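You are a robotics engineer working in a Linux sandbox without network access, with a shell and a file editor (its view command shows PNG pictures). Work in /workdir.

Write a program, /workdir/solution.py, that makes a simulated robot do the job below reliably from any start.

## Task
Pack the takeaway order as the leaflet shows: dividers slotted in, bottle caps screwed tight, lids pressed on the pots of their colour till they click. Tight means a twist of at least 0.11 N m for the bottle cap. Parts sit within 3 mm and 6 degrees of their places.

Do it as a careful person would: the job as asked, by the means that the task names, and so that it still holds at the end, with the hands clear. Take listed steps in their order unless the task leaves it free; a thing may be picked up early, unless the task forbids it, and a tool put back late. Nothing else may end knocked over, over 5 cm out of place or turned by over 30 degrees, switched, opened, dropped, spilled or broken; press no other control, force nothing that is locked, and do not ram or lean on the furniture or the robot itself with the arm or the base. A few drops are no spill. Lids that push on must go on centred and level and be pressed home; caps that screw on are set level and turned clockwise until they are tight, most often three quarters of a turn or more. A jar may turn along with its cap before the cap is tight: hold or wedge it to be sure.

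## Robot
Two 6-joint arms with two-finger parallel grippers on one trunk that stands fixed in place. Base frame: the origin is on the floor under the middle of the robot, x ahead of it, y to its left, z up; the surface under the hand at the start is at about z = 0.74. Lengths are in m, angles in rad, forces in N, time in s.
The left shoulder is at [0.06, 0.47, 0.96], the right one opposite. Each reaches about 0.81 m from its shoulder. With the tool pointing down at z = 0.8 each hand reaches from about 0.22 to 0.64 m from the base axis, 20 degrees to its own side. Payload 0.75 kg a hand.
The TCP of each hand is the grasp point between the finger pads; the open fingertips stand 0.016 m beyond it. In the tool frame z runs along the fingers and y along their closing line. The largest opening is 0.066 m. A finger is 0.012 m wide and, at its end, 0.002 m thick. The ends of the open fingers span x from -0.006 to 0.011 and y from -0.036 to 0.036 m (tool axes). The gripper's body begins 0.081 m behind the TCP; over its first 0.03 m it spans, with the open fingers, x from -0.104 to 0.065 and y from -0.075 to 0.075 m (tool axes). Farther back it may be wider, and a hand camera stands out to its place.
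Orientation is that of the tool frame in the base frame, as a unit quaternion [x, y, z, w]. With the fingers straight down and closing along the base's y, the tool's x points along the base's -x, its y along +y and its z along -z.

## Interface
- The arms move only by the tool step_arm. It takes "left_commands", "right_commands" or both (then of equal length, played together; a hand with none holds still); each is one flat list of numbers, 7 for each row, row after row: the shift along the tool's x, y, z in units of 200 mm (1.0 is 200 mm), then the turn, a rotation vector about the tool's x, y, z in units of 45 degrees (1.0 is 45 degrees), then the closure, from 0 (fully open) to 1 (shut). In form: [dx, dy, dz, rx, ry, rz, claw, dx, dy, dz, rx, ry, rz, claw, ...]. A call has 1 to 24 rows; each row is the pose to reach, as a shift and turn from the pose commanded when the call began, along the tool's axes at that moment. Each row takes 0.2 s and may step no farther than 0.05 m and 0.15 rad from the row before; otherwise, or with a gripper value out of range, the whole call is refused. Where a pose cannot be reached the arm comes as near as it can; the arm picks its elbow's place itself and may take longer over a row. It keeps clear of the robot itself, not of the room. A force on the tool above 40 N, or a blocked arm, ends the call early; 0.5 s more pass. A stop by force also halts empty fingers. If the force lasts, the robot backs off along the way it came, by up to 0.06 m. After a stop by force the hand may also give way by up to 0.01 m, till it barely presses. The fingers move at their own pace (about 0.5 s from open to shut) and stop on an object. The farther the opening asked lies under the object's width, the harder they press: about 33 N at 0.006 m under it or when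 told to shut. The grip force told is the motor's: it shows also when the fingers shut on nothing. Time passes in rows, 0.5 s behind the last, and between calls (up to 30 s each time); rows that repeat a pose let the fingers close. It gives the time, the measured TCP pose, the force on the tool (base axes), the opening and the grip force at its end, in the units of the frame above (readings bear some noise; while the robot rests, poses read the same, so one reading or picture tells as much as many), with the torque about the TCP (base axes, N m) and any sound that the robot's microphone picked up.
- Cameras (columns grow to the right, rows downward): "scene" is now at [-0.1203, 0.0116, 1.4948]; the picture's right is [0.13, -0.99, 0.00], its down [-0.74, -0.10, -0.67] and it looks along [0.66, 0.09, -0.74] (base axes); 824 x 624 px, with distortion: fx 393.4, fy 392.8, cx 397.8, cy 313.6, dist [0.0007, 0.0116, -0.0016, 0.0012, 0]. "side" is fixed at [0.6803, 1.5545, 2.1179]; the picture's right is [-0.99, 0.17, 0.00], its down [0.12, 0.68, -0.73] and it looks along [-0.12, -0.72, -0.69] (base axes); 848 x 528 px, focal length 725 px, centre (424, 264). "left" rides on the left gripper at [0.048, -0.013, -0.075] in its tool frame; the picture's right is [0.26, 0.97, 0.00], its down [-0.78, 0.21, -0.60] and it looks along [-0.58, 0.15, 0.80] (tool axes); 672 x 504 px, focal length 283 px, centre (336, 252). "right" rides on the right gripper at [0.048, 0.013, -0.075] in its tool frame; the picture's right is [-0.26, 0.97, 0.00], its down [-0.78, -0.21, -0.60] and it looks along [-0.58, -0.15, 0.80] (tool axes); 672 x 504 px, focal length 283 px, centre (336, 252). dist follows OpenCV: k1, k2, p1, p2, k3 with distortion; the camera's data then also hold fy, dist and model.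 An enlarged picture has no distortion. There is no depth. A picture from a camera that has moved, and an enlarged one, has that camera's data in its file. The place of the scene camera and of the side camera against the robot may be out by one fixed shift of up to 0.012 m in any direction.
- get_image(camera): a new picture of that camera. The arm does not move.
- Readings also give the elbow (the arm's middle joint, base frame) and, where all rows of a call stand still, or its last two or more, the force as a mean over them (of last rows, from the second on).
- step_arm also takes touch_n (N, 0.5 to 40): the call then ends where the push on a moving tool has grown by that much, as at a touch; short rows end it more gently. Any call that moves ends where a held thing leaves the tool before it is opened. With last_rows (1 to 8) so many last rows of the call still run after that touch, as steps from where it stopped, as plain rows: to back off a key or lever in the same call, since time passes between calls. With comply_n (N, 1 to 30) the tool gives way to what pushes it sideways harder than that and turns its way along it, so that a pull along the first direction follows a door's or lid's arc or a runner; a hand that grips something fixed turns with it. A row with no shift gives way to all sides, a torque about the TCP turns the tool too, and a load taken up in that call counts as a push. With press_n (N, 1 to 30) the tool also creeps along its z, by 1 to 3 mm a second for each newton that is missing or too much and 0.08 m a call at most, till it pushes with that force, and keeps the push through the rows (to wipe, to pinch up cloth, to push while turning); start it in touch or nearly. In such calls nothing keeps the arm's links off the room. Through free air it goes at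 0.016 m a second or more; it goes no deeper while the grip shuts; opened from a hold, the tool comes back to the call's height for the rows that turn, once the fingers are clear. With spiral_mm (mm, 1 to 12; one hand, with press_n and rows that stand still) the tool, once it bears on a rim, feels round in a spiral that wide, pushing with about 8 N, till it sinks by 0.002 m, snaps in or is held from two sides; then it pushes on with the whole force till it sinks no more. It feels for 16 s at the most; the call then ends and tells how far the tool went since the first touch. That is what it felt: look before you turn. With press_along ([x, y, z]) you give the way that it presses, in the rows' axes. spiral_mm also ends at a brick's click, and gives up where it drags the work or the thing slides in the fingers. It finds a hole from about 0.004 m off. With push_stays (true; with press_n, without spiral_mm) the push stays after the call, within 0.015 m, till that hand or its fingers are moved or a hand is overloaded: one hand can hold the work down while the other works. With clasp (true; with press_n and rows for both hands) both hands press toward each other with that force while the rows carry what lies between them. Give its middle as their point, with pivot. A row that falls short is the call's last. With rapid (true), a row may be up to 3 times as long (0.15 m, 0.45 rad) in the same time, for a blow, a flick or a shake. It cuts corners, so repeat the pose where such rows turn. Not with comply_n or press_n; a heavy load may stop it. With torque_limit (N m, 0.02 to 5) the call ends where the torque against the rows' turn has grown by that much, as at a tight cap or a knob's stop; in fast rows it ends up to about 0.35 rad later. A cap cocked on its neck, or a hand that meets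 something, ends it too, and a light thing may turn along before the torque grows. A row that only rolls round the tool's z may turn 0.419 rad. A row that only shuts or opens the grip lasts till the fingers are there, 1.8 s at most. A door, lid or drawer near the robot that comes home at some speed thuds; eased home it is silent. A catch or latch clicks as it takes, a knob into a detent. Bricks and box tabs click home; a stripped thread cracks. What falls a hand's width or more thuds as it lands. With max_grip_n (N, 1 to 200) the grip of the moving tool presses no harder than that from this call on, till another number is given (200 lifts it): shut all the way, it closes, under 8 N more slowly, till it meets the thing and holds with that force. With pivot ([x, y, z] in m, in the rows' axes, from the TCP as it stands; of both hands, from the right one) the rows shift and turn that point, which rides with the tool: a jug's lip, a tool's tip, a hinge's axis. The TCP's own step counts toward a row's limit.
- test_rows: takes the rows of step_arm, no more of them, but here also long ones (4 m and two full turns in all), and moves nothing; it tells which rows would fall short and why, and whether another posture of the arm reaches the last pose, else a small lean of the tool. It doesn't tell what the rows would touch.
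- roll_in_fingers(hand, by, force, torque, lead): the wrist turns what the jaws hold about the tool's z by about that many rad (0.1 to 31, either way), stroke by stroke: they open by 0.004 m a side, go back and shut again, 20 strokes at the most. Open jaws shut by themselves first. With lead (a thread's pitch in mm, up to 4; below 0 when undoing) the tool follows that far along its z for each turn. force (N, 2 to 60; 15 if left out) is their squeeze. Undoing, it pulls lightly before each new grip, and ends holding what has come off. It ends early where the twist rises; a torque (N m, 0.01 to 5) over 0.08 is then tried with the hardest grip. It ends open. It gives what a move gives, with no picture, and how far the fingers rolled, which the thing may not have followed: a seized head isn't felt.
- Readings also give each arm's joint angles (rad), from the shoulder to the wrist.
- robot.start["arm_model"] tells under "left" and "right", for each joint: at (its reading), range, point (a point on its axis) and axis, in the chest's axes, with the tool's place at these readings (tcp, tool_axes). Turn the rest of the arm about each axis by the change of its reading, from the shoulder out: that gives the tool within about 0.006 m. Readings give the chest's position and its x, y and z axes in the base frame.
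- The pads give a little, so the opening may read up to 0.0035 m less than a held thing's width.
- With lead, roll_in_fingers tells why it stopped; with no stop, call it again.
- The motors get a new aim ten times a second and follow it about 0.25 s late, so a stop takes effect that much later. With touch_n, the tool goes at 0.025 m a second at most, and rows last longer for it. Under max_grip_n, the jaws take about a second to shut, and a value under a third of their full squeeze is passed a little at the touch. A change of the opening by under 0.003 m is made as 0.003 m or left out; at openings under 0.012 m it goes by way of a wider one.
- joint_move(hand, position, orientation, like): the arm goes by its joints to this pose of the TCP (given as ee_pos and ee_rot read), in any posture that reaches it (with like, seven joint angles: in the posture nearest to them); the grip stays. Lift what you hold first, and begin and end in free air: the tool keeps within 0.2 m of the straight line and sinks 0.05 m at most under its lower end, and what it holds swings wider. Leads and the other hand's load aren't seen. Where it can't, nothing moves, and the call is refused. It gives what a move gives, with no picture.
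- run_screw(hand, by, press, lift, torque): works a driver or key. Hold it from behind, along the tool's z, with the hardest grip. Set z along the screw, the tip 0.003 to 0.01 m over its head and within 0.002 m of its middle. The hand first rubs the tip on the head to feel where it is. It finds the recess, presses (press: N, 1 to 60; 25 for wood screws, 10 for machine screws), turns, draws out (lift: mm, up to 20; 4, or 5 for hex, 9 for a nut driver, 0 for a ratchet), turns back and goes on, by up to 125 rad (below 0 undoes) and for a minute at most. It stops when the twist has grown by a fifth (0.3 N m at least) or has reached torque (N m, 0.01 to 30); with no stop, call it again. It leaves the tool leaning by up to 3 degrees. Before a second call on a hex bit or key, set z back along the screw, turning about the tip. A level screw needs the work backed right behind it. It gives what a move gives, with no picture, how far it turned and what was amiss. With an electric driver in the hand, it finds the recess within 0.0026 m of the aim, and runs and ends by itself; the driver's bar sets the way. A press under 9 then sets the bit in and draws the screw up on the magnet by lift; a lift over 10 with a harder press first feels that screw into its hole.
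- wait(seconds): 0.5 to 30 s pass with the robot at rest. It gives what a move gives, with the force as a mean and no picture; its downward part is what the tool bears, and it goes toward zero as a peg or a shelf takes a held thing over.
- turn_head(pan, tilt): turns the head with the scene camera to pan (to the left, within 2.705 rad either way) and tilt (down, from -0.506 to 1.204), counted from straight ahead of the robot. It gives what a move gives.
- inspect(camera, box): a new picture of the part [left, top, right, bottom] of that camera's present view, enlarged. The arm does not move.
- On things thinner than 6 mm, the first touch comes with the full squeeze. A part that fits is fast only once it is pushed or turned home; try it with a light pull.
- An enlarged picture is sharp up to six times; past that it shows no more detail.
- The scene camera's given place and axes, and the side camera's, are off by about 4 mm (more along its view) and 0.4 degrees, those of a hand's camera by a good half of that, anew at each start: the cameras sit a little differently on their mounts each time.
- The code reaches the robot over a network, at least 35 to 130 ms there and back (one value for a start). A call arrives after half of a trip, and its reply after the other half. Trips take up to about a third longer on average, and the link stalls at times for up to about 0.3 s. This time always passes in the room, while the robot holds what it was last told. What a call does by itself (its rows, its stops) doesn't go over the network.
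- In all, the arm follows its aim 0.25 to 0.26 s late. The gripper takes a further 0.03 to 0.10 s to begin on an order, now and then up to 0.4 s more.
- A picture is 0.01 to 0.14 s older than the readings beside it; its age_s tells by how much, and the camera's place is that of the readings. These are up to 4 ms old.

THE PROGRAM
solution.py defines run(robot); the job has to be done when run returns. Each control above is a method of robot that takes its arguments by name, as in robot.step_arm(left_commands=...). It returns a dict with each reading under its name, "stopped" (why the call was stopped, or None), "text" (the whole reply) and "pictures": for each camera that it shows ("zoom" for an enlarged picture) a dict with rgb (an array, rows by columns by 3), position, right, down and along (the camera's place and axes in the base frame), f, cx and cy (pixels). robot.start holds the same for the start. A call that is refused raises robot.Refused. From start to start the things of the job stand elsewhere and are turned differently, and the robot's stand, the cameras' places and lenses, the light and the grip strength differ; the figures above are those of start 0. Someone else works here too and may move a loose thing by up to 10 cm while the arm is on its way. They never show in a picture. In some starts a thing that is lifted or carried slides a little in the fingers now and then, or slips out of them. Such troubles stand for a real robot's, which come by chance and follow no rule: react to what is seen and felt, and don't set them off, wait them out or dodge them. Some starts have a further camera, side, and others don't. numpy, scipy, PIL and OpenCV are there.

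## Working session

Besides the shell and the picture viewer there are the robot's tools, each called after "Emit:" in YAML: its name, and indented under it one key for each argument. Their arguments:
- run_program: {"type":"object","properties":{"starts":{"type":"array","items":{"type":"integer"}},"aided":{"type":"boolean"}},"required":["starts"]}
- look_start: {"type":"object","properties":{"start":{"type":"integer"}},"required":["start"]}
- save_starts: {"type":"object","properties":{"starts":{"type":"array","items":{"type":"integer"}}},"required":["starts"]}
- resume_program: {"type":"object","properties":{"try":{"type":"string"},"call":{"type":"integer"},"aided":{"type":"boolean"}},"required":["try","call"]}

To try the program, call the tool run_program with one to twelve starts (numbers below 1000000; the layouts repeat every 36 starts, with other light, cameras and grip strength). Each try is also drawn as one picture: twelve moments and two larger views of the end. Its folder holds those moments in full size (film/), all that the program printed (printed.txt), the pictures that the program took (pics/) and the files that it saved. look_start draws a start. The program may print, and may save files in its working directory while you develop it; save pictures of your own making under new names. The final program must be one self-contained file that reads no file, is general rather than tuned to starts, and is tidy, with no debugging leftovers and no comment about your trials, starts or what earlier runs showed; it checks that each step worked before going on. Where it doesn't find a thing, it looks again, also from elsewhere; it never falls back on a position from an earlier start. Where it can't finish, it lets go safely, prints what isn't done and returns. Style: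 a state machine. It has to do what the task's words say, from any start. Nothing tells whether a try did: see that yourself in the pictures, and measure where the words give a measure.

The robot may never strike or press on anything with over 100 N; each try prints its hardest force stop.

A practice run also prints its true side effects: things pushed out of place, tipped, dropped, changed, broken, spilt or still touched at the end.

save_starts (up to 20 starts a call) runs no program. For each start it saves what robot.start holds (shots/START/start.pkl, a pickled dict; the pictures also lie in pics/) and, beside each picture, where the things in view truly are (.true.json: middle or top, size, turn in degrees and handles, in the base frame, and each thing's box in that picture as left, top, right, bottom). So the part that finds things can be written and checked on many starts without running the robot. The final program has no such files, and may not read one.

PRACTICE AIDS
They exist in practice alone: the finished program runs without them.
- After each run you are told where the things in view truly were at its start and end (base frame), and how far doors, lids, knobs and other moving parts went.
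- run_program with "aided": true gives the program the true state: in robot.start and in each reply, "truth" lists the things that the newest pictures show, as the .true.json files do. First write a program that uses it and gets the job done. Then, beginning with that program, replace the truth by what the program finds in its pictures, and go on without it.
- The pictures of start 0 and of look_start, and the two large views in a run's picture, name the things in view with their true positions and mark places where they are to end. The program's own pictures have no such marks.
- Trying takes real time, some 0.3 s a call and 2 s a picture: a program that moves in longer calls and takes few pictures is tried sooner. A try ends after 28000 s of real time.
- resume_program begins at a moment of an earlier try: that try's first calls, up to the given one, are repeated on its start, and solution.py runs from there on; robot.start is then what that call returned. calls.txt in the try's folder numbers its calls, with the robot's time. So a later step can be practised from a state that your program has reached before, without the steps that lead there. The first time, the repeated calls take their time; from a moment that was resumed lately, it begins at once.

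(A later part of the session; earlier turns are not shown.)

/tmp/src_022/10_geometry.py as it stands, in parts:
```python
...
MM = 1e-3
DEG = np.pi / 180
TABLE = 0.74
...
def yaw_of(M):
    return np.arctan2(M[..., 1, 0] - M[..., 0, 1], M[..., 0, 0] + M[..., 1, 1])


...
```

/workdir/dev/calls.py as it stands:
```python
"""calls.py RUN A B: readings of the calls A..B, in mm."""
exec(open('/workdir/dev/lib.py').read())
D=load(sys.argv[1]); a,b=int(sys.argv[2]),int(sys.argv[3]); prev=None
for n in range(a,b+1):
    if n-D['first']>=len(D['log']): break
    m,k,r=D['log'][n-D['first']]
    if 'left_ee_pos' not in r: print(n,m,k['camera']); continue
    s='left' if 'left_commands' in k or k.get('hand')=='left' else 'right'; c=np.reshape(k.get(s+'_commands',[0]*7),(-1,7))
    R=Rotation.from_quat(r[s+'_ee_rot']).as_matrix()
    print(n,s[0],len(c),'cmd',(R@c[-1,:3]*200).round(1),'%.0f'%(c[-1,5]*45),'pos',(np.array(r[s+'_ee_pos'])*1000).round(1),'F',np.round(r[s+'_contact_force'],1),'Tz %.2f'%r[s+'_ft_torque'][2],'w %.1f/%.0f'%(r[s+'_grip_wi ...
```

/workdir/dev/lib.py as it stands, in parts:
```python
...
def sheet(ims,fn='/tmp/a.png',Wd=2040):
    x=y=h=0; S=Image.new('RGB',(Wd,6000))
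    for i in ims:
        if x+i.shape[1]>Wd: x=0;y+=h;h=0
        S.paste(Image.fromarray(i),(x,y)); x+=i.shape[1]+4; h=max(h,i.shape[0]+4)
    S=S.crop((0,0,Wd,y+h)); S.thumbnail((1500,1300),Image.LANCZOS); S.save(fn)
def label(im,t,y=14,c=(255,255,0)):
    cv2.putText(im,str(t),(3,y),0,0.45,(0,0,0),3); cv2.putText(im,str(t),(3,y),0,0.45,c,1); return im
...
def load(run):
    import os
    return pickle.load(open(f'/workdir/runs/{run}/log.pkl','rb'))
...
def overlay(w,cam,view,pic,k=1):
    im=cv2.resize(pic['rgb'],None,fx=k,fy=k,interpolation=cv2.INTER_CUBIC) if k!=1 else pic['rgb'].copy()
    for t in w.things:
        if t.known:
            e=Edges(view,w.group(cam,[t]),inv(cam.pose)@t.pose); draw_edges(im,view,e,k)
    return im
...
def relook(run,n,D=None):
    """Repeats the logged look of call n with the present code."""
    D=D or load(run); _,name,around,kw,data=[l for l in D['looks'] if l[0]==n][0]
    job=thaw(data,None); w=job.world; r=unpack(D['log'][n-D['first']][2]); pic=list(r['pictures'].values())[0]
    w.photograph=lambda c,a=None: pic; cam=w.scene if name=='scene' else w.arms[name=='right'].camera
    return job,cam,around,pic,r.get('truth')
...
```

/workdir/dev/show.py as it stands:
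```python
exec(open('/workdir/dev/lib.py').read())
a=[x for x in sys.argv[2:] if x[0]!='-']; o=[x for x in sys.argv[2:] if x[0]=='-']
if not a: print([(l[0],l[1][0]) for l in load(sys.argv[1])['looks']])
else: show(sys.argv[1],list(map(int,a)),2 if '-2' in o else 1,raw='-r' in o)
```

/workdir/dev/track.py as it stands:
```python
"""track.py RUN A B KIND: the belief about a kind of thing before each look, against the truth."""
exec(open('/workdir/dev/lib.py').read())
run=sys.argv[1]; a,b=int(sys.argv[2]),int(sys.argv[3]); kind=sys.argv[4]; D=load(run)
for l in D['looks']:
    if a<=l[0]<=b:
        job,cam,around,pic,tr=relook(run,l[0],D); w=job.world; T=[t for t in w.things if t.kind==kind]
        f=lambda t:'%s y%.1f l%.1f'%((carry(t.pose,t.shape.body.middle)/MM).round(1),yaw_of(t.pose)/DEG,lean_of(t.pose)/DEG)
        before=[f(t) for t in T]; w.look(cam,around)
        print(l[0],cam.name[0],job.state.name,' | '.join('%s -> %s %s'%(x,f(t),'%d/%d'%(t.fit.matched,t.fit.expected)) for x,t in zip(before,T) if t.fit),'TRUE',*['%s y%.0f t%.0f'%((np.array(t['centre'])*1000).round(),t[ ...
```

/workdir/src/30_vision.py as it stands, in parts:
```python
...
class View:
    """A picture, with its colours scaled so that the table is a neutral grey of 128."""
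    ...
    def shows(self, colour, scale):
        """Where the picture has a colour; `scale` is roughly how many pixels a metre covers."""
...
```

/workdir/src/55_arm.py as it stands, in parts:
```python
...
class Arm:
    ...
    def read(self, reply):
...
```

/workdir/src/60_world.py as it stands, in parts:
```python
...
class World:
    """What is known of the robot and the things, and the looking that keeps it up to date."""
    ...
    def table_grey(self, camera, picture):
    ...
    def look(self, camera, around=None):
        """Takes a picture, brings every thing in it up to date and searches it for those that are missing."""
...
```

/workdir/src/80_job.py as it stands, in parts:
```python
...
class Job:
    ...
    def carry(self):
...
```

View /tmp/a.png

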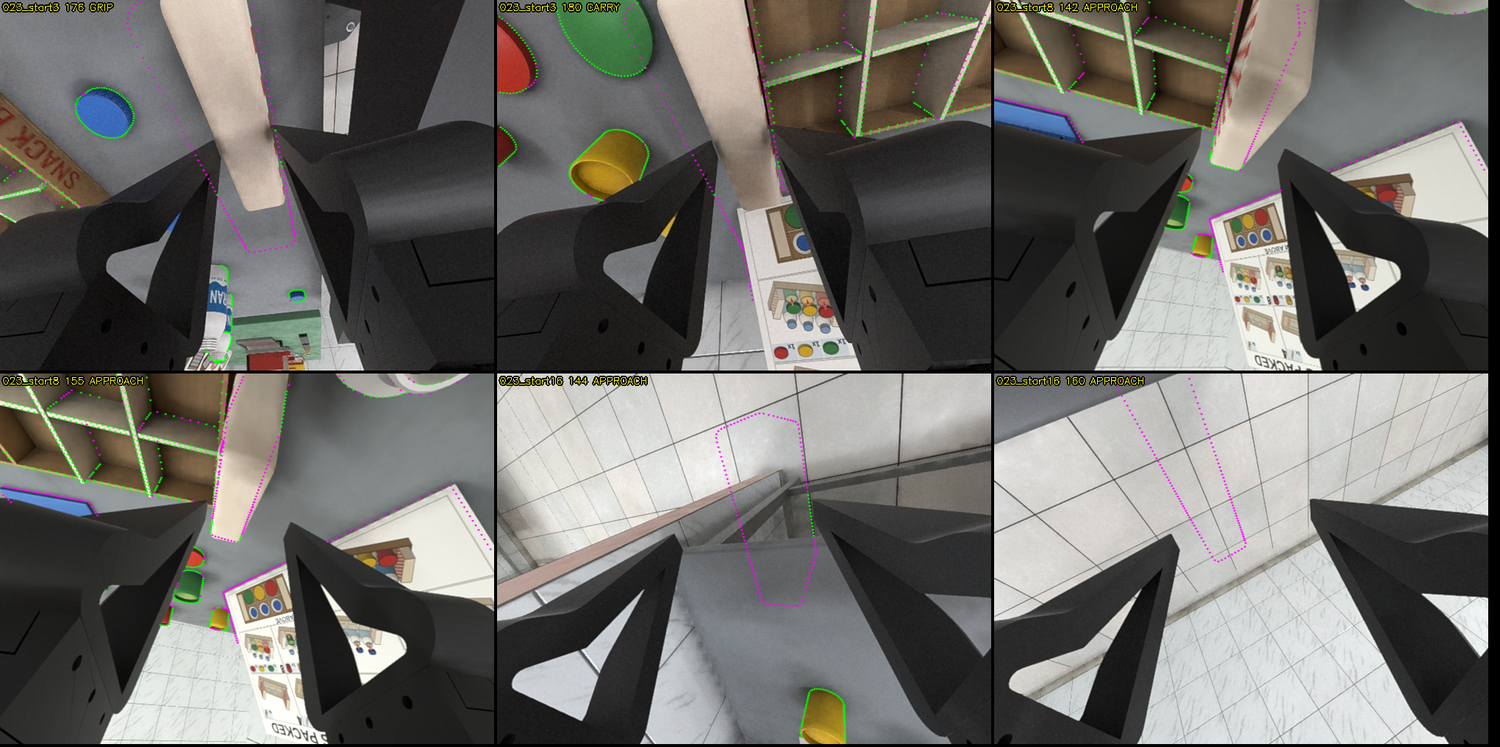

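```bash
cd /workdir; export OMP_NUM_THREADS=1 OPENBLAS_NUM_THREADS=1; python3 dev/track.py 023_start3 170 192 toast | cut -c1-250 | head -8; python3 dev/calls.py 023_start3 172 176 | cut -c1-150; python3 dev/track.py 023_start8 122 186 toast | sed 's/|.*TRUE/ TRUE/; s/\[780.*//' | cut -c1-170; python3 dev/show.py 023_start8 130 138 142 -2
```

```text
170 r APPROACH [249.9  40.4 780.1] y-89.6 l0.2 -> [250.2  40.4 780. ] y-89.6 l0.3 105/105 TRUE [247.  39. 780.] y91 t0 [646. 464. 780.] y51 t0
172 r GRIP [250.2  40.4 780. ] y-89.6 l0.3 -> [250.3  40.5 780. ] y-89.6 l0.4 106/106 TRUE [247.  39. 780.] y91 t0 [646. 464. 780.] y51 t0
176 r GRIP [251.   40.2 811.3] y90.3 l0.2 -> [251.2  40.7 811.7] y90.2 l0.2 52/92 TRUE [247.  38. 784.] y90 t0 [646. 464. 780.] y51 t0
178 r CARRY [492.6 -82.8 847.1] y-0.3 l0.8 -> [492.9 -82.9 846.6] y-0.2 l0.7 51/68 TRUE [488. -83. 818.] y0 t1 [646. 464. 780.] y51 t0
180 r CARRY [495.2 -84.2 832.1] y-0.8 l0.2 -> [494.9 -83.9 832.3] y-0.8 l0.3 53/65 TRUE [490. -84. 804.] y-1 t0 [646. 464. 780.] y51 t0
185 s SURVEY [651.5 464.9 780.3] y50.5 l0.2 -> [651.5 464.9 780.3] y50.6 l0.2 35/36 | [ 638.2 -468.3  929.8] y-42.6 l2.0 -> [ 625.2 -457.9  918. ] y-41.1 l7.1 26/47 TRUE [ 636. -467.  902.] y-43 t2 [646. 464. 780.] y51 t0
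186 s SURVEY [651.5 464.9 780.3] y50.6 l0.2 -> [651.5 464.8 780.3] y50.6 l0.2 87/87 TRUE [ 636. -467.  902.] y-43 t2 [646. 464. 780.] y51 t0
187 s SURVEY [ 625.2 -457.9  918. ] y-41.1 l7.1 -> [ 633.4 -463.2  907. ] y-41.2 l3.3 67/99 TRUE [ 636. -467.  902.] y-43 t2 [646. 464. 780.] y51 t0
172 get_image right
173 r 6 cmd [  2.4  -0.9 -35.4] 0 pos [245.7  42.9 810.5] F [1.1 3.8 4. ] Tz 0.03 w 52.9/0   
174 r 1 cmd [-0. -0. -0.] 0 pos [244.9  41.8 807.3] F [ -3.9 -10.6   1.3] Tz -0.08 w 27.7/7  {'max_grip_n': 5} 
175 r 3 cmd [ 2.6  4.8 49.1] -0 pos [246.4  41.7 838.6] F [ 7.7 17.4 -6.3] Tz 0.02 w 27.5/7   
176 get_image right
123 l CARRY [594.6 107.3 831.5] y105.1 l0.6 -> [594.3 107.8 832. ] y105.0 l0.8 62/88 TRUE [591. 115. 834.] y104 t1 
138 l CHECK [597.3 106.6 782.8] y105.2 l0.1 -> [592.3 115.8 783.1] y108.8 l1.3 75/111 TRUE [593. 120. 797.] y104 t17 
142 l APPROACH [592.3 115.8 783.1] y108.8 l1.3 -> [592.4 115.9 783.1] y108.8 l1.3 25/98 TRUE [593. 120. 797.] y104 t17 
147 s SURVEY [779.6 375.9 779.9] y68.4 l0.1 -> [779.8 375.9 779.9] y68.4 l0.1 40/41 TRUE [593. 120. 797.] y104 t17 
148 s SURVEY [779.8 375.9 779.9] y68.4 l0.1 -> [779.8 375.8 779.9] y68.4 l0.1 86/90  TRUE [593. 120. 797.] y104 t17 
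149 s SURVEY  TRUE [593. 120. 797.] y104 t17 
150 s SURVEY [779.9 375.7 779.9] y68.4 l0.1 -> 
151 l SURVEY 
152 r SURVEY  TRUE [593. 120. 797.] y104 t17 
155 l APPROACH [597.2 119.5 783.8] y104.3 l4.3 -> [597.4 119.4 783.7] y104.3 l4.3 40/103 TRUE [593. 120. 797.] y104 t17 
160 s SURVEY 
161 s SURVEY 
162 s SURVEY  TRUE [593. 120. 797.] y104 t17 
163 s SURVEY 
164 l SURVEY 
165 r SURVEY  TRUE [593. 120. 797.] y104 t17 
168 l APPROACH [600.3 117.2 791.2] y104.4 l16.6 -> [595.3 122.2 796.9] y104.6 l17.1 39/39 TRUE [593. 120. 797.] y104 t17 
170 l APPROACH [595.3 122.2 796.9] y104.6 l17.1 -> [594.8 123.2 797.6] y104.6 l16.9 42/44 TRUE [593. 120. 797.] y104 t17 
172 l GRIP [594.8 123.2 797.6] y104.6 l16.9 -> [594.8 123.3 797.6] y104.6 l16.8 38/42 TRUE [593. 120. 797.] y104 t17 
178 l GRIP [591.6 134.4 799.3] y-75.3 l0.3 -> [591.8 134.3 799.4] y-75.3 l0.2 24/47 TRUE [593. 120. 797.] y104 t17 
186 l CHECK [594.1 120.2 782.9] y-72.9 l0.1 -> [600.6 108.3 783.1] y-74.6 l0.5 58/64 TRUE [600.  98. 783.] y106 t0 
138 carr:117/135 lonr:109/120 shor:56/65 shor:75/80 bote:29/29 bote:55/74 bote:14/22 toat:75/111 capp:38/38 capp:33/33 capp:42/42 missing []
142 carr:65/73 rack:27/33 lonr:75/75 shor:56/60 shor:38/43 yelt:32/34 gret:28/28 toat:25/98 missing []
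```

View /tmp/a.png

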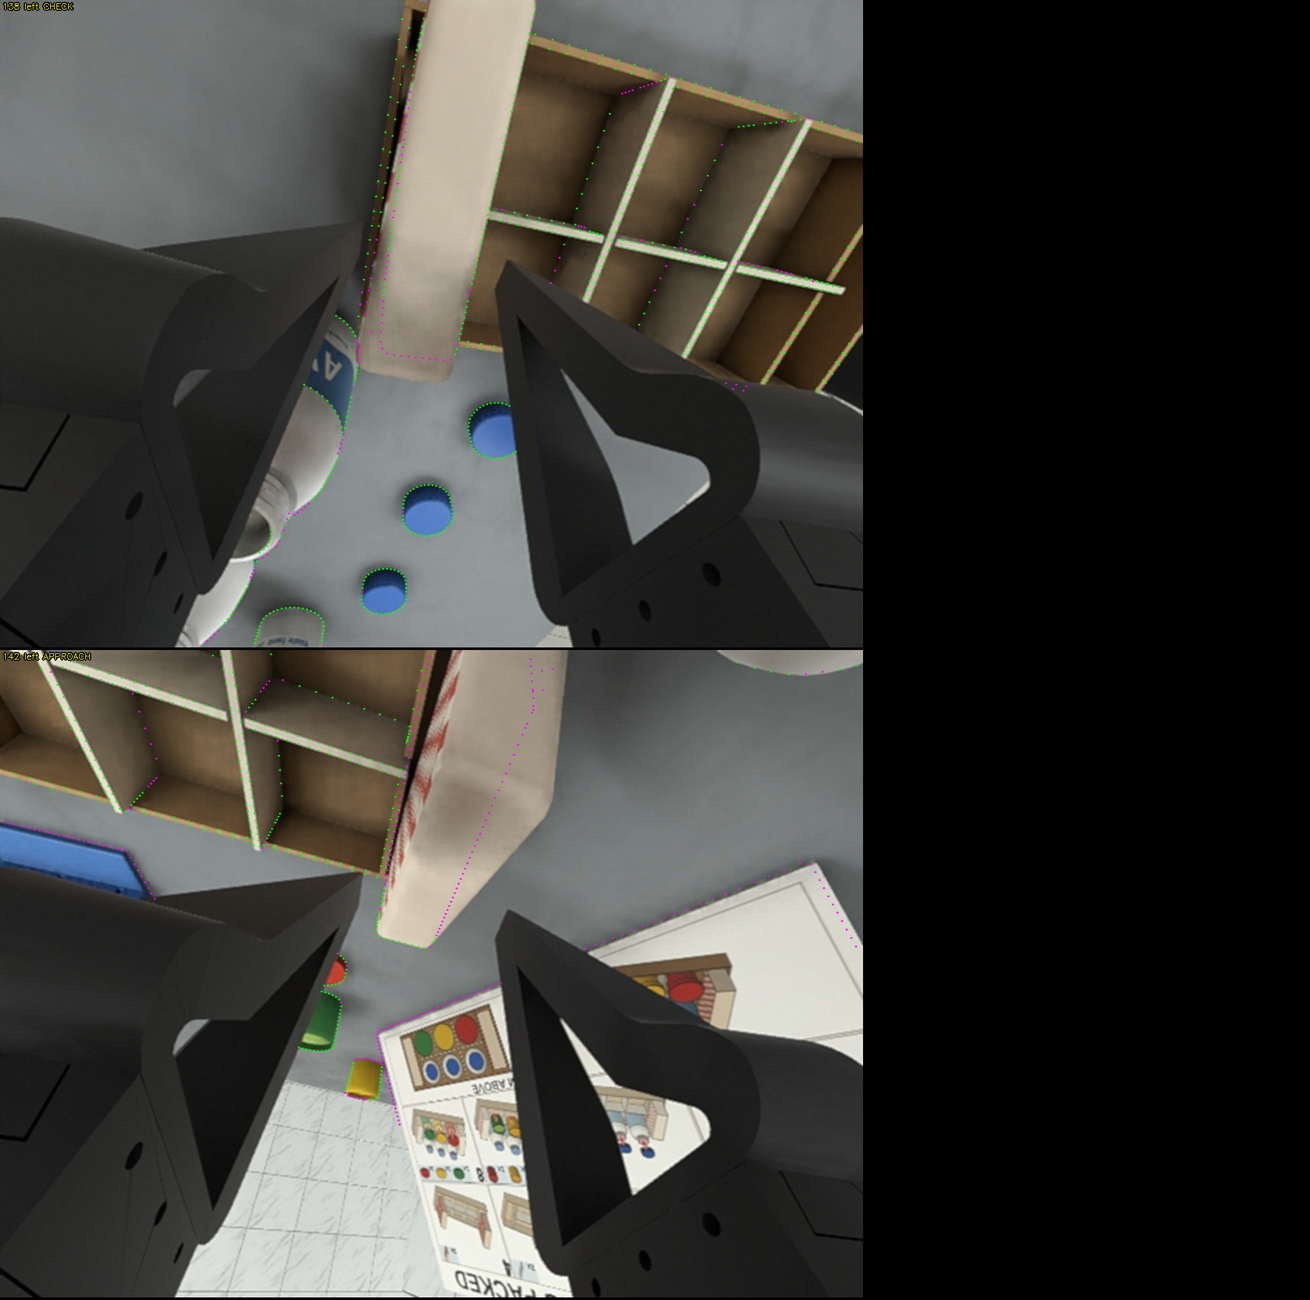

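```bash
cd /workdir; export OMP_NUM_THREADS=1 OPENBLAS_NUM_THREADS=1; sed -n '/CHOOSE toast/,+7p' runs/023_start8/notes.txt | head -9; python3 dev/track.py 023_start8 105 124 toast | cut -c1-250; python3 dev/calls.py 023_start8 113 137 | cut -c1-130;  python3 dev/show.py 023_start8 $(seq 112 123)
```

```text
 107  128.3 CHOOSE toast BRING left span 0 cost 3.7 lean 15 off 24 
 112  135.8 APPROACH toast  fit 85/105
 118  142.8 GRIP toast open 27.8 inhand [ 1.4 -0.   0.2 -0.3  1.4  0.7] fit 63/88
 123  151.7 CARRY toast err [ 2.4  2.9 49.2  0.5 -0.6 -0.1] fit 62/88
 135  163.2 SET toast err [ 0.2 -0.5  1.3  0.1  0.6 -0.1] fit 62/88
 137  165.4 RELEASE toast  fit 62/88
 138  165.4 CHECK toast err [-2.7  1.5  0.3 -1.2 -0.4  1.7] fit 75/111
 138  165.4 CHOOSE toast NUDGE left span 0 cost 1.8 lean 22 off -12 
 152  186.3 CHOOSE toast NUDGE left span 0 cost 3.1 lean 22 off -24 
107 l CHECK  TRUE [373. 333. 780.] y-27 t0 [780. 373. 780.] y-112 t0
110 l APPROACH [361.6 337.  780.1] y-29.2 l0.1 -> [360.8 340.1 780.1] y-27.1 l0.1 83/108 TRUE [373. 333. 780.] y-27 t0 [780. 373. 780.] y-112 t0
112 l APPROACH [360.8 340.1 780.1] y-27.1 l0.1 -> [360.9 339.9 780.2] y-27.1 l0.1 85/105 TRUE [373. 333. 780.] y-27 t0 [780. 373. 780.] y-112 t0
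114 l GRIP [360.9 339.9 780.2] y-27.1 l0.1 -> [361.  339.9 780.2] y-27.0 l0.1 79/99 TRUE [373. 333. 780.] y-27 t0 [780. 373. 780.] y-112 t0
118 l GRIP [359.3 340.7 812.2] y-27.0 l0.3 -> [361.7 339.8 810.5] y-26.3 l1.4 63/88 TRUE [371. 334. 812.] y-27 t0 [780. 373. 780.] y-112 t0
121 l CARRY [589.6 110.6 846.4] y104.9 l0.2 -> [589.9 110.4 846.2] y104.6 l0.4 63/87 TRUE [586. 119. 848.] y104 t1 [780. 373. 780.] y-112 t0
123 l CARRY [594.6 107.3 831.5] y105.1 l0.6 -> [594.3 107.8 832. ] y105.0 l0.8 62/88 TRUE [591. 115. 834.] y104 t1 [780. 373. 780.] y-112 t0
113 l 2 cmd [ -0.4  -0.6 -15.5] 0 pos [389.6 320.2 843.1] F [ 1.7 -1.   5.5] Tz 0.03 w 52.9/0   
114 get_image left
115 l 6 cmd [ -0.4   0.4 -35.4] -0 pos [389.  320.7 807. ] F [ 1.8 -1.3  4.4] Tz 0.08 w 52.9/0   
116 l 1 cmd [ 0. -0.  0.] -0 pos [388.6 320.8 805.2] F [1.4 0.4 2.7] Tz 0.06 w 27.8/6  {'max_grip_n': 5} 
117 l 3 cmd [ 5.3 -3.5 42.6] -0 pos [386.8 321.6 837.2] F [ 0.  -0.3 -8.7] Tz -0.07 w 27.8/6   
118 get_image left
119 l 24 cmd [ 76.5 239.7  48.1] -115 pos [564.2 141.8 901.7] F [-18.5  12.2  -2. ] Tz -0.05 w 27.8/5   
120 l 6 cmd [ 17.5  -5.3 -22.1] -13 pos [581.4 132.1 877.3] F [10.1 -4.5  1.7] Tz -0.06 w 27.8/5   
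121 get_image left
122 l 2 cmd [  6.6  -1.8 -15.7] -1 pos [586.1 129.  862.6] F [-23.4  12.   -2.9] Tz 0.06 w 27.8/5   
123 get_image left
124 l 1 cmd [ 0.5 -0.1 -8.4] 0 pos [588.  128.2 857.9] F [ 2.7 -1.7  2.8] Tz -0.04 w 27.8/5   
125 l 5 cmd [ 3.  -1.5  5.4] 0 pos [589.2 128.1 845.7] F [ 26.  -14.2  -2.7] Tz -0.07 w 27.8/6   
126 l 5 cmd [ -3.7   1.9 -45.9] -0 pos [589.3 125.6 823.5] F [ 9.6 -5.2  8.1] Tz -0.10 w 28.1/6   
127 l 1 cmd [ 1.2  1.3 -0.4] 0 pos [589.3 125.6 823.1] F [-19.8  10.5   4. ] Tz 0.11 w 27.8/5   
128 l 1 cmd [-1.2  1.6 -5.8] -0 pos [589.2 126.5 816.5] F [14.2 -9.1  6.1] Tz -0.05 w 28.0/6   
129 l 1 cmd [ 0.4 -1.2  1.2] -0 pos [588.8 126.7 816.3] F [-19.7  11.3   3. ] Tz 0.11 w 27.8/5   
130 l 1 cmd [ 2.4 -0.7 11.5] 0 pos [589.3 126.2 815.7] F [12.5 -7.4 -0.1] Tz -0.03 w 27.8/5   
131 l 1 cmd [ 0.3  0.4 -2.4] 0 pos [589.7 126.  815.3] F [ 20.8 -12.5   3. ] Tz -0.09 w 28.0/6   
132 l 1 cmd [-3.7  4.3 -1.3] -0 pos [587.3 129.8 815.1] F [-11.1   5.2  -0.1] Tz 0.09 w 27.8/5   
133 l 1 cmd [ 1.9 -3.1  1. ] 0 pos [588.4 130.  814.6] F [-12.7   7.1   0.4] Tz 0.02 w 27.8/5   
134 l 1 cmd [-0.1 -1.5  0.4] 0 pos [588.9 129.5 814.4] F [ 1.3 -1.1  0.4] Tz -0.01 w 27.8/6   
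135 l 1 cmd [-0.2 -0.7  0.2] -0 pos [589.5 129.  814.3] F [ 22.5 -12.5   1.6] Tz -0.15 w 27.8/6   
136 l 1 cmd [ 0. -0.  0.] 0 pos [588.6 129.  813.7] F [-11.5   4.3  -0.8] Tz 0.07 w 40.9/0   
137 l 4 cmd [ 1.8 -0.5 57.8] 0 pos [587.6 131.1 855.7] F [ 2.5 -1.8 -7.3] Tz 0.08 w 40.9/0   
112 carr:64/64 bote:24/37 bote:78/84 bote:84/93 toat:85/105 capp:49/49 capp:46/48 missing []
114 carr:46/46 bote:19/25 bote:50/52 bote:72/72 toat:79/99 capp:53/53 capp:46/51 missing []
118 bote:21/24 bote:41/45 bote:31/31 toat:63/88 capp:0/29 missing []
121 carr:147/149 lonr:102/107 shor:73/81 shor:86/96 bote:39/39 bote:28/38 toat:63/87 capp:35/35 capp:39/39 missing []
123 carr:124/128 lonr:110/117 shor:72/77 shor:76/92 bote:32/35 bote:30/47 toat:62/88 capp:37/37 capp:18/18 capp:41/41 missing []
```

View /tmp/a.png

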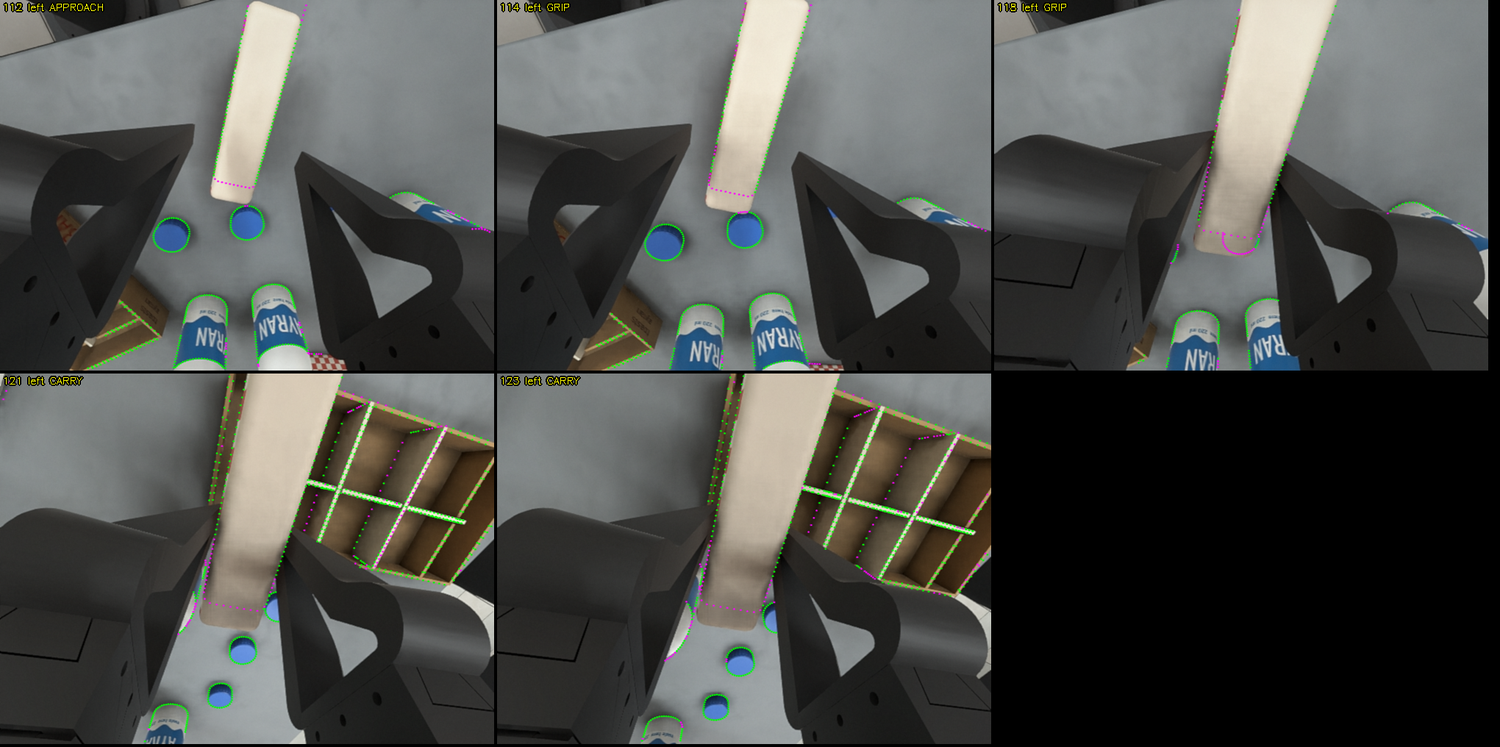

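```bash
cd /workdir; export OMP_NUM_THREADS=1 OPENBLAS_NUM_THREADS=1; python3 dev/track.py 023_start8 1 104 toast | grep -- "->" | cut -c1-230 | head -8; python3 dev/track.py 023_start16 1 189 toast | grep -- "->" | cut -c1-250 | grep -v "CARRY\|GRIP\|SLANT" | head -24; cat > /tmp/s.py <<'E'
exec(open('/workdir/dev/lib.py').read())
ims=[]
for run,ns in [('023_start8',range(1,12)),('023_start16',range(1,12))]:
  D=load(run)
  for n in ns:
    if not any(l[0]==n for l in D['looks']): continue
    job,cam,around,pic,tr=relook(run,n,D); w=job.world; b=[t.known for t in w.things if t.kind=='toast']; v=w.look(cam,around); a=[t.known for t in w.things if t.kind=='toast']
    if a!=b: ims.append(label(overlay(w,cam,v,pic,1),'%s %d %s'%(run,n,job.state.name)))
sheet(ims,'/tmp/a.png',1700)
E
python3 /tmp/s.py
```

```text
3 s SURVEY [ 0.  0. 40.] y0.0 l0.0 -> [785.2 377.5 780. ] y68.3 l0.0 40/41 | [ 0.  0. 40.] y0.0 l0.0 -> [374.8 337.2 780. ] y-27.2 l0.1 58/60 TRUE [373. 333. 780.] y-27 t0 [780. 373. 780.] y-112 t0
4 s SURVEY [785.2 377.5 780. ] y68.3 l0.0 -> [781.8 376.  780. ] y68.2 l0.1 86/91 | [374.8 337.2 780. ] y-27.2 l0.1 -> [373.1 335.9 780. ] y-27.3 l0.1 124/130 TRUE [373. 333. 780.] y-27 t0 [780. 373. 780.] y-112 t0
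6 s SURVEY [781.9 374.9 780. ] y68.2 l0.1 -> [781.8 374.4 780. ] y68.2 l0.1 90/96 | [373.2 335.  780. ] y-27.3 l0.1 -> [373.2 334.5 780. ] y-27.3 l0.1 130/130 TRUE [373. 333. 780.] y-27 t0 [780. 373. 780.] y-112 t0
7 l SURVEY [781.8 374.4 780. ] y68.2 l0.1 -> [778.7 374.4 780. ] y68.4 l0.1 69/77 | [373.2 334.5 780. ] y-27.3 l0.1 -> [370.4 333.1 780. ] y-27.1 l0.1 86/87 TRUE [373. 333. 780.] y-27 t0 [780. 373. 780.] y-112 t0
8 r SURVEY [778.7 374.4 780. ] y68.4 l0.1 -> [780.5 379.1 780. ] y68.6 l0.1 22/24 | [370.4 333.1 780. ] y-27.1 l0.1 -> [372.3 335.9 780. ] y-26.9 l0.1 24/32 TRUE [373. 333. 780.] y-27 t0 [780. 373. 780.] y-112 t0
10 r APPROACH [372.3 335.9 780. ] y-26.9 l0.1 -> [363.2 336.9 780.2] y-28.6 l0.2 48/55 TRUE [373. 333. 780.] y-27 t0 [780. 373. 780.] y-112 t0
12 r GRIP [363.2 336.9 780.2] y-28.6 l0.2 -> [362.4 338.  780.2] y-29.0 l0.2 29/43 TRUE [373. 333. 780.] y-27 t0 [780. 373. 780.] y-112 t0
4 s SURVEY [ 0.  0. 40.] y0.0 l0.0 -> [622.1  38.9 780. ] y77.7 l0.0 32/46 TRUE [336. 127. 780.] y23 t0 [277. 470. 780.] y108 t0
5 s SURVEY [622.1  38.9 780. ] y77.7 l0.0 -> [622.6  41.6 780. ] y77.6 l0.0 51/112 | [  0.   0. 780.] y0.0 l0.0 -> [ 645.  -162.1  780. ] y-8.8 l0.3 53/98 TRUE [336. 127. 780.] y23 t0 [277. 470. 780.] y108 t0
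6 s SURVEY [ 645.  -162.1  780. ] y-8.8 l0.3 -> [ 644.5 -161.   780. ] y-8.8 l0.6 51/91 TRUE [336. 127. 780.] y23 t0 [277. 470. 780.] y108 t0
8 l SURVEY [621.8  42.4 780. ] y77.6 l0.0 -> [617.7  41.3 780. ] y77.8 l0.0 14/45 | [ 644.4 -161.1  780. ] y-8.8 l0.6 -> [ 640.8 -162.5  780. ] y-8.7 l0.0 4/32 TRUE [336. 127. 780.] y23 t0 [277. 470. 780.] y108 t0
12 s SEARCH [617.7  41.3 780. ] y77.8 l0.0 -> [282.2 471.9 780. ] y108.0 l0.1 117/130 TRUE [336. 127. 780.] y23 t0 [277. 470. 780.] y108 t0
15 s SEARCH [282.4 472.1 780. ] y107.9 l0.1 -> [282.3 472.1 780.1] y108.0 l0.3 118/130 TRUE [336. 127. 780.] y23 t0 [277. 470. 780.] y108 t0
17 l SEARCH [282.3 472.1 780.1] y108.0 l0.3 -> [282.5 471.9 780.1] y107.9 l0.2 29/31 | [ 640.8 -162.5  780. ] y-8.7 l0.0 -> [ 711.2 -599.3  780. ] y-89.8 l0.0 27/46 TRUE [336. 127. 780.] y23 t0 [277. 470. 780.] y108 t0
18 s SEARCH [282.5 471.9 780.1] y107.9 l0.2 -> [282.5 471.9 780.1] y107.9 l0.3 116/130 TRUE [336. 127. 780.] y23 t0 [277. 470. 780.] y108 t0
115 l APPROACH [283.3 473.6 780. ] y108.0 l0.2 -> [283.2 473.5 780.1] y108.0 l0.2 130/130 TRUE [336. 127. 780.] y23 t0 [277. 470. 780.] y108 t0
117 l APPROACH [283.2 473.5 780.1] y108.0 l0.2 -> [283.2 473.5 780.1] y108.0 l0.2 129/130 TRUE [336. 127. 780.] y23 t0 [277. 470. 780.] y108 t0
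140 l CHECK [482.   10.3 783.2] y-179.4 l0.0 -> [482.9  10.5 782.8] y179.9 l0.7 126/130 TRUE [336. 127. 780.] y23 t0 [477.   8. 783.] y0 t0
144 r APPROACH [ 713.5 -595.6  780. ] y-89.7 l0.0 -> [ 713.7 -594.9  780. ] y-89.6 l0.0 46/127 TRUE [336. 127. 780.] y23 t0 [477.   8. 783.] y0 t0
149 s SURVEY [ 713.7 -594.9  780. ] y-89.6 l0.0 -> [ 713.7 -595.1  780. ] y-89.6 l0.0 20/52 TRUE [336. 127. 780.] y23 t0 [477.   8. 783.] y0 t0
150 s SURVEY [481.4  10.6 782.6] y180.0 l0.7 -> [481.9  10.9 782.6] y180.0 l0.6 69/69 TRUE [336. 127. 780.] y23 t0 [477.   8. 783.] y0 t0
151 s SURVEY [ 714.  -594.9  780. ] y-89.5 l0.0 -> [ 714.2 -594.8  780. ] y-89.5 l0.0 42/117 TRUE [336. 127. 780.] y23 t0 [477.   8. 783.] y0 t0
153 l SURVEY [482.1  10.8 782.6] y180.0 l0.6 -> [482.1  10.8 782.7] y180.0 l0.5 18/18 | [ 714.2 -594.9  780. ] y-89.5 l0.0 -> [ 714.1 -595.   780. ] y-89.5 l0.0 12/24 TRUE [336. 127. 780.] y23 t0 [477.   8. 783.] y0 t0
154 r SURVEY [482.1  10.8 782.7] y180.0 l0.5 -> [482.4  10.7 782.7] y180.0 l0.4 20/21 TRUE [336. 127. 780.] y23 t0 [477.   8. 783.] y0 t0
155 s SURVEY [ 714.3 -594.9  780. ] y-89.5 l0.0 -> [ 714.3 -594.9  780. ] y-89.5 l0.0 46/130 TRUE [336. 127. 780.] y23 t0 [477.   8. 783.] y0 t0
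156 l SURVEY [ 714.3 -594.9  780. ] y-89.5 l0.0 -> [ 714.3 -594.8  780. ] y-89.5 l0.0 46/96 TRUE [336. 127. 780.] y23 t0 [477.   8. 783.] y0 t0
165 s SURVEY [ 714.3 -594.9  780. ] y-89.5 l0.0 -> [ 714.2 -595.   780. ] y-89.5 l0.0 20/52 TRUE [336. 127. 780.] y23 t0 [477.   8. 783.] y0 t0
166 s SURVEY [482.   10.4 782.6] y-180.0 l0.3 -> [482.1  10.5 782.7] y180.0 l0.3 68/69 TRUE [336. 127. 780.] y23 t0 [477.   8. 783.] y0 t0
167 s SURVEY [ 714.1 -595.1  780. ] y-89.5 l0.0 -> [ 714.1 -595.1  780. ] y-89.5 l0.0 41/117 TRUE [336. 127. 780.] y23 t0 [477.   8. 783.] y0 t0
169 l SURVEY [482.2  10.4 782.8] y180.0 l0.4 -> [482.2  10.3 782.9] y180.0 l0.4 18/18 | [ 714.1 -595.1  780. ] y-89.5 l0.0 -> [ 714.  -595.2  780. ] y-89.5 l0.0 12/24 TRUE [336. 127. 780.] y23 t0 [477.   8. 783.] y0 t0
170 r SURVEY [482.2  10.3 782.9] y180.0 l0.4 -> [482.3  10.3 782.9] y179.9 l0.4 20/21 TRUE [336. 127. 780.] y23 t0 [477.   8. 783.] y0 t0
```

View /tmp/a.png

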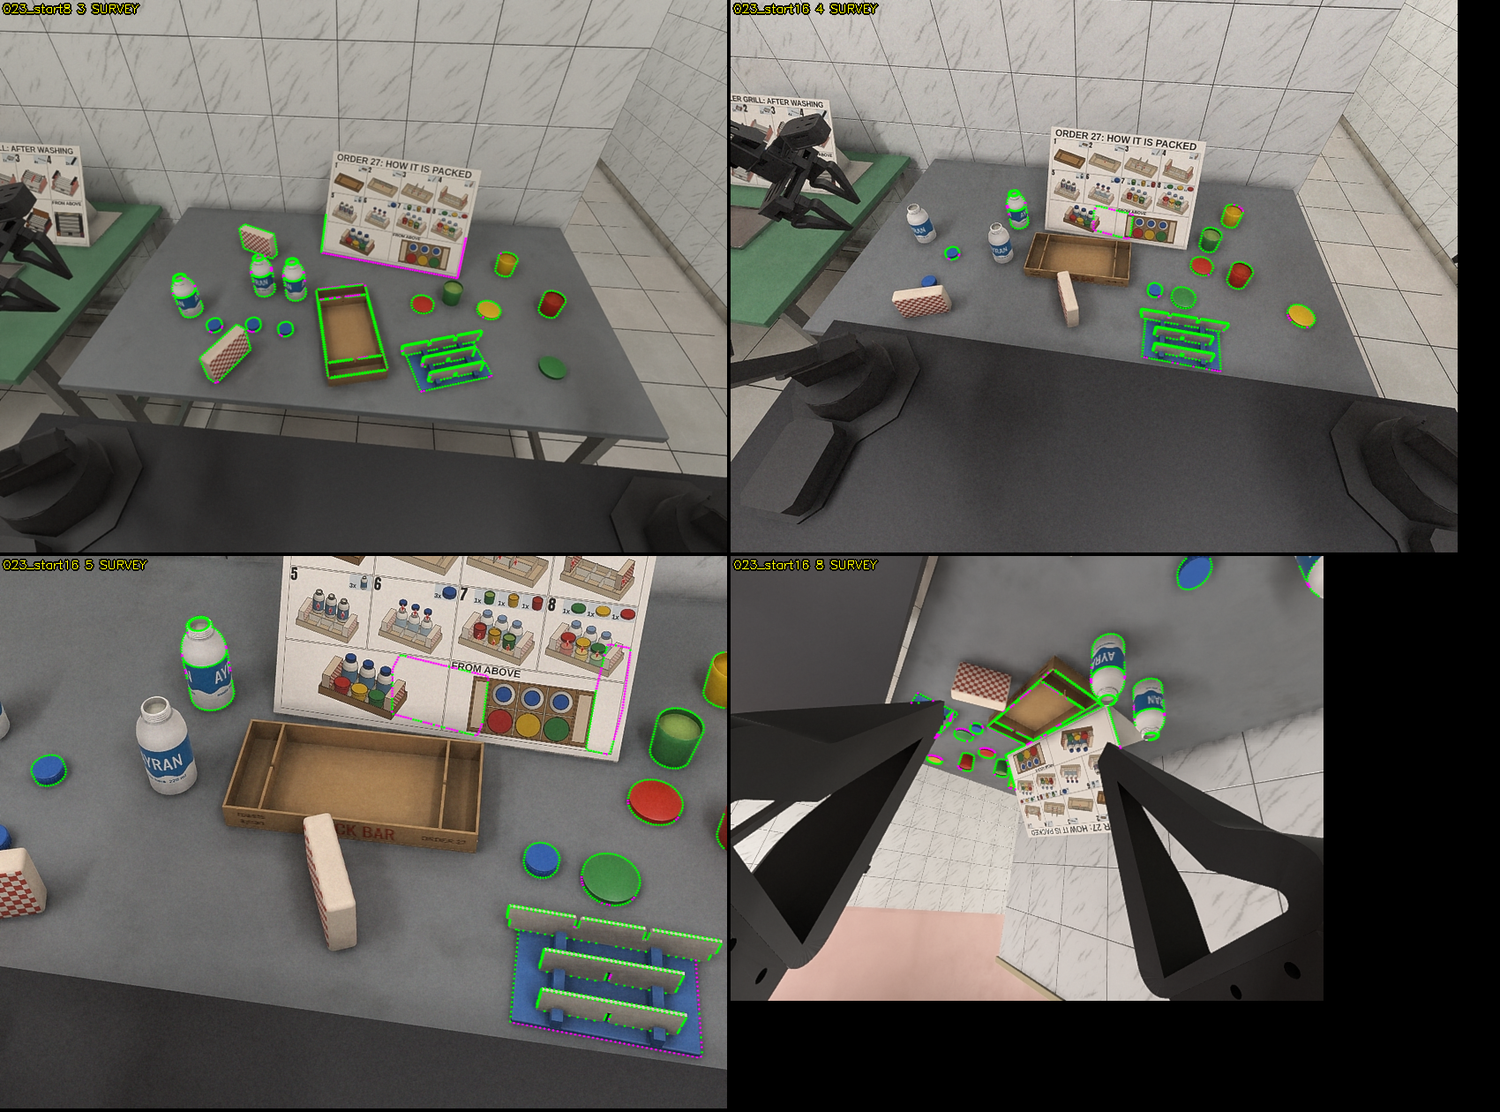

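```bash
cd /workdir; export OMP_NUM_THREADS=1 OPENBLAS_NUM_THREADS=1; cat > /tmp/s.py <<'E'
exec(open('/workdir/dev/lib.py').read())
ims=[]
run='023_start16'; D=load(run)
job,cam,around,pic,tr=relook(run,4,D); w=job.world
g=w.table_grey(cam,pic); print(g); v=View(pic,g)
for name,(x,y) in dict(table=(300,330),table2=(600,300),table3=(520,360),leaf=(450,175),card=(400,305),card2=(420,320),toast=(215,345),toast2=(383,340),bottle=(215,245)).items(): print(name,v.rgb[y-1:y+2,x-1:x+2].mean((0,1)).round(),pic['rgb'][y,x])
scale=v.f/norm(carry(inv(cam.pose),[.45,0,TABLE]))
for c in ('card','toast','paper','bottle'):
    m=v.shows(c,scale); im=pic['rgb'].copy(); im[m]=(im[m]*.3+np.array([255,0,255])*.7); ims.append(label(im[100:470,100:760].copy(),c))
sheet(ims,'/tmp/a.png',1340)
w2=w
import types
orig=World.fit
def fit(s,view,camera,thing,riders=(),jump=np.zeros(6)):
    f=orig(s,view,camera,thing,riders,jump)
    if thing.kind in('carrier','leaflet','toast','bottle') and f: print(thing.kind,(thing.position/MM).round(),round(yaw_of(thing.pose)/DEG),f.matched,f.expected,round(f.surprise),(f.twist/np.repeat([MM,DEG],3)).round())
    return f
World.fit=fit
w.look(cam,around)
E
python3 /tmp/s.py | head -60
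```

```text
[112.6476 111.6457 110.842 ]
table [121. 121. 122.] [106 104 105]
table2 [126. 127. 126.] [110 110 107]
table3 [162. 153. 143.] [114 106  95]
leaf [247. 237. 228.] [217 208 198]
card [177. 136.  92.] [155 118  80]
card2 [105.  82.  60.] [94 71 53]
toast [169. 129. 117.] [127  91  83]
toast2 [253. 231. 209.] [221 200 180]
bottle [215. 210. 205.] [192 186 179]
carrier [500. 120. 740.] 45 57 272 0 [-3.  2. -3. -0.  0. -2.]
carrier [500. 120. 740.] -36 52 276 0 [ 2.  3. -2.  0.  0.  0.]
carrier [600.   0. 740.] -36 67 280 0 [-0. -3.  7.  0. -0.  0.]
carrier [610.  80. 740.] -45 71 280 3 [ 6.  3. 10.  0. -0. -8.]
carrier [510. 150. 740.] -54 57 278 5 [-16.  23.  -6.   0.   0.   4.]
leaflet [580.  30. 740.] -94 105 107 0 [ 1. -5.  1. -0. -0.  1.]
leaflet [420. 190. 740.] -94 56 107 2 [ 3. 12.  5.  0. -0.  4.]
leaflet [ 360. -620.  740.] -90 36 77 1 [-12.  -2.  -8.  -0.   0.  -0.]
leaflet [420. 160. 740.] -94 55 107 6 [-27.  10.   5.   0.   0.   5.]
leaflet [ 210. -580.  740.] -66 0 22 0 [0. 0. 0. 0. 0. 0.]
bottle [  0.   0. 740.] 0 0 54 0 [0. 0. 0. 0. 0. 0.]
bottle [802.  47. 740.] 0 48 111 0 [ 5. -4. -1. -0. -0.  0.]
bottle [775.  47. 740.] 0 47 112 1 [-10.  11.  -2.  -0.   0.  -0.]
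bottle [820.  30. 740.] 0 47 112 5 [-9. 29. -2.  0.  0.  0.]
bottle [615. 323. 740.] 0 107 113 0 [ 1.  1. -3. -0.  0. -0.]
bottle [616. 324. 740.] 0 107 113 0 [ 0.  0. -3. -0.  0. -0.]
bottle [  0.   0. 740.] 0 0 54 0 [0. 0. 0. 0. 0. 0.]
bottle [829.  30. 740.] 0 45 112 7 [-13.  31.  -2.   0.   0.  -0.]
bottle [775.  39. 740.] 0 47 112 3 [-7. 22. -1.  0.  0.  0.]
bottle [802.  39. 740.] 0 49 111 1 [ 8.  8.  1. -0. -0. -0.]
bottle [766.  74. 740.] 0 49 112 2 [ -2. -18.  -1.  -0.   0.  -0.]
bottle [793.  74. 740.] 0 51 112 2 [-17.   4.  -2.   0.   0.  -0.]
bottle [  0.   0. 740.] 0 0 54 0 [0. 0. 0. 0. 0. 0.]
bottle [829.  30. 740.] 0 50 111 3 [-14.  17.  -3.   0.   0.   0.]
bottle [775.  39. 740.] 0 48 112 2 [-10.  15.  -2.  -0.   0.   0.]
bottle [802.  39. 740.] 0 49 111 1 [ 7.  8.  1. -0. -0. -0.]
bottle [766.  74. 740.] 0 47 112 0 [ 4.  0.  0.  0. -0.  0.]
bottle [793.  74. 740.] 0 51 112 2 [-17.   4.  -2.   0.   0.  -0.]
toast [654.  39. 740.] -81 29 46 12 [ -3. -32.  -3.  -0.   0. -12.]
toast [ 654. -585.  740.] 0 17 46 2 [14. 15.  1.  0. -0. -1.]
toast [ 662. -585.  740.] -18 16 46 8 [ 7.  4.  0. -0.  0. 17.]
toast [ 636. -585.  740.] -18 17 47 14 [26. 12.  4. -0. -0. 17.]
toast [645.  39. 740.] 72 32 46 4 [-7. 20. -1.  0.  0.  5.]
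toast [624.  38. 740.] 77 32 46 0 [-0.  2.  1. -0.  0.  1.]
toast [ 522. -611.  740.] -9 20 55 5 [  8. -17.   3.  -0.  -0.   8.]
toast [ 522. -611.  740.] 9 21 55 6 [  2. -18.   3.  -0.  -0.  -9.]
toast [ 522. -611.  740.] 54 11 61 3 [ 17. -10.   1.  -0.  -0.  -2.]
toast [ 522. -611.  740.] 72 23 60 10 [-8. -8.  3. -0.  0. 17.]
toast [ 530. -611.  740.] -90 22 59 0 [-1. -2. -0. -0. -0. -0.]
```

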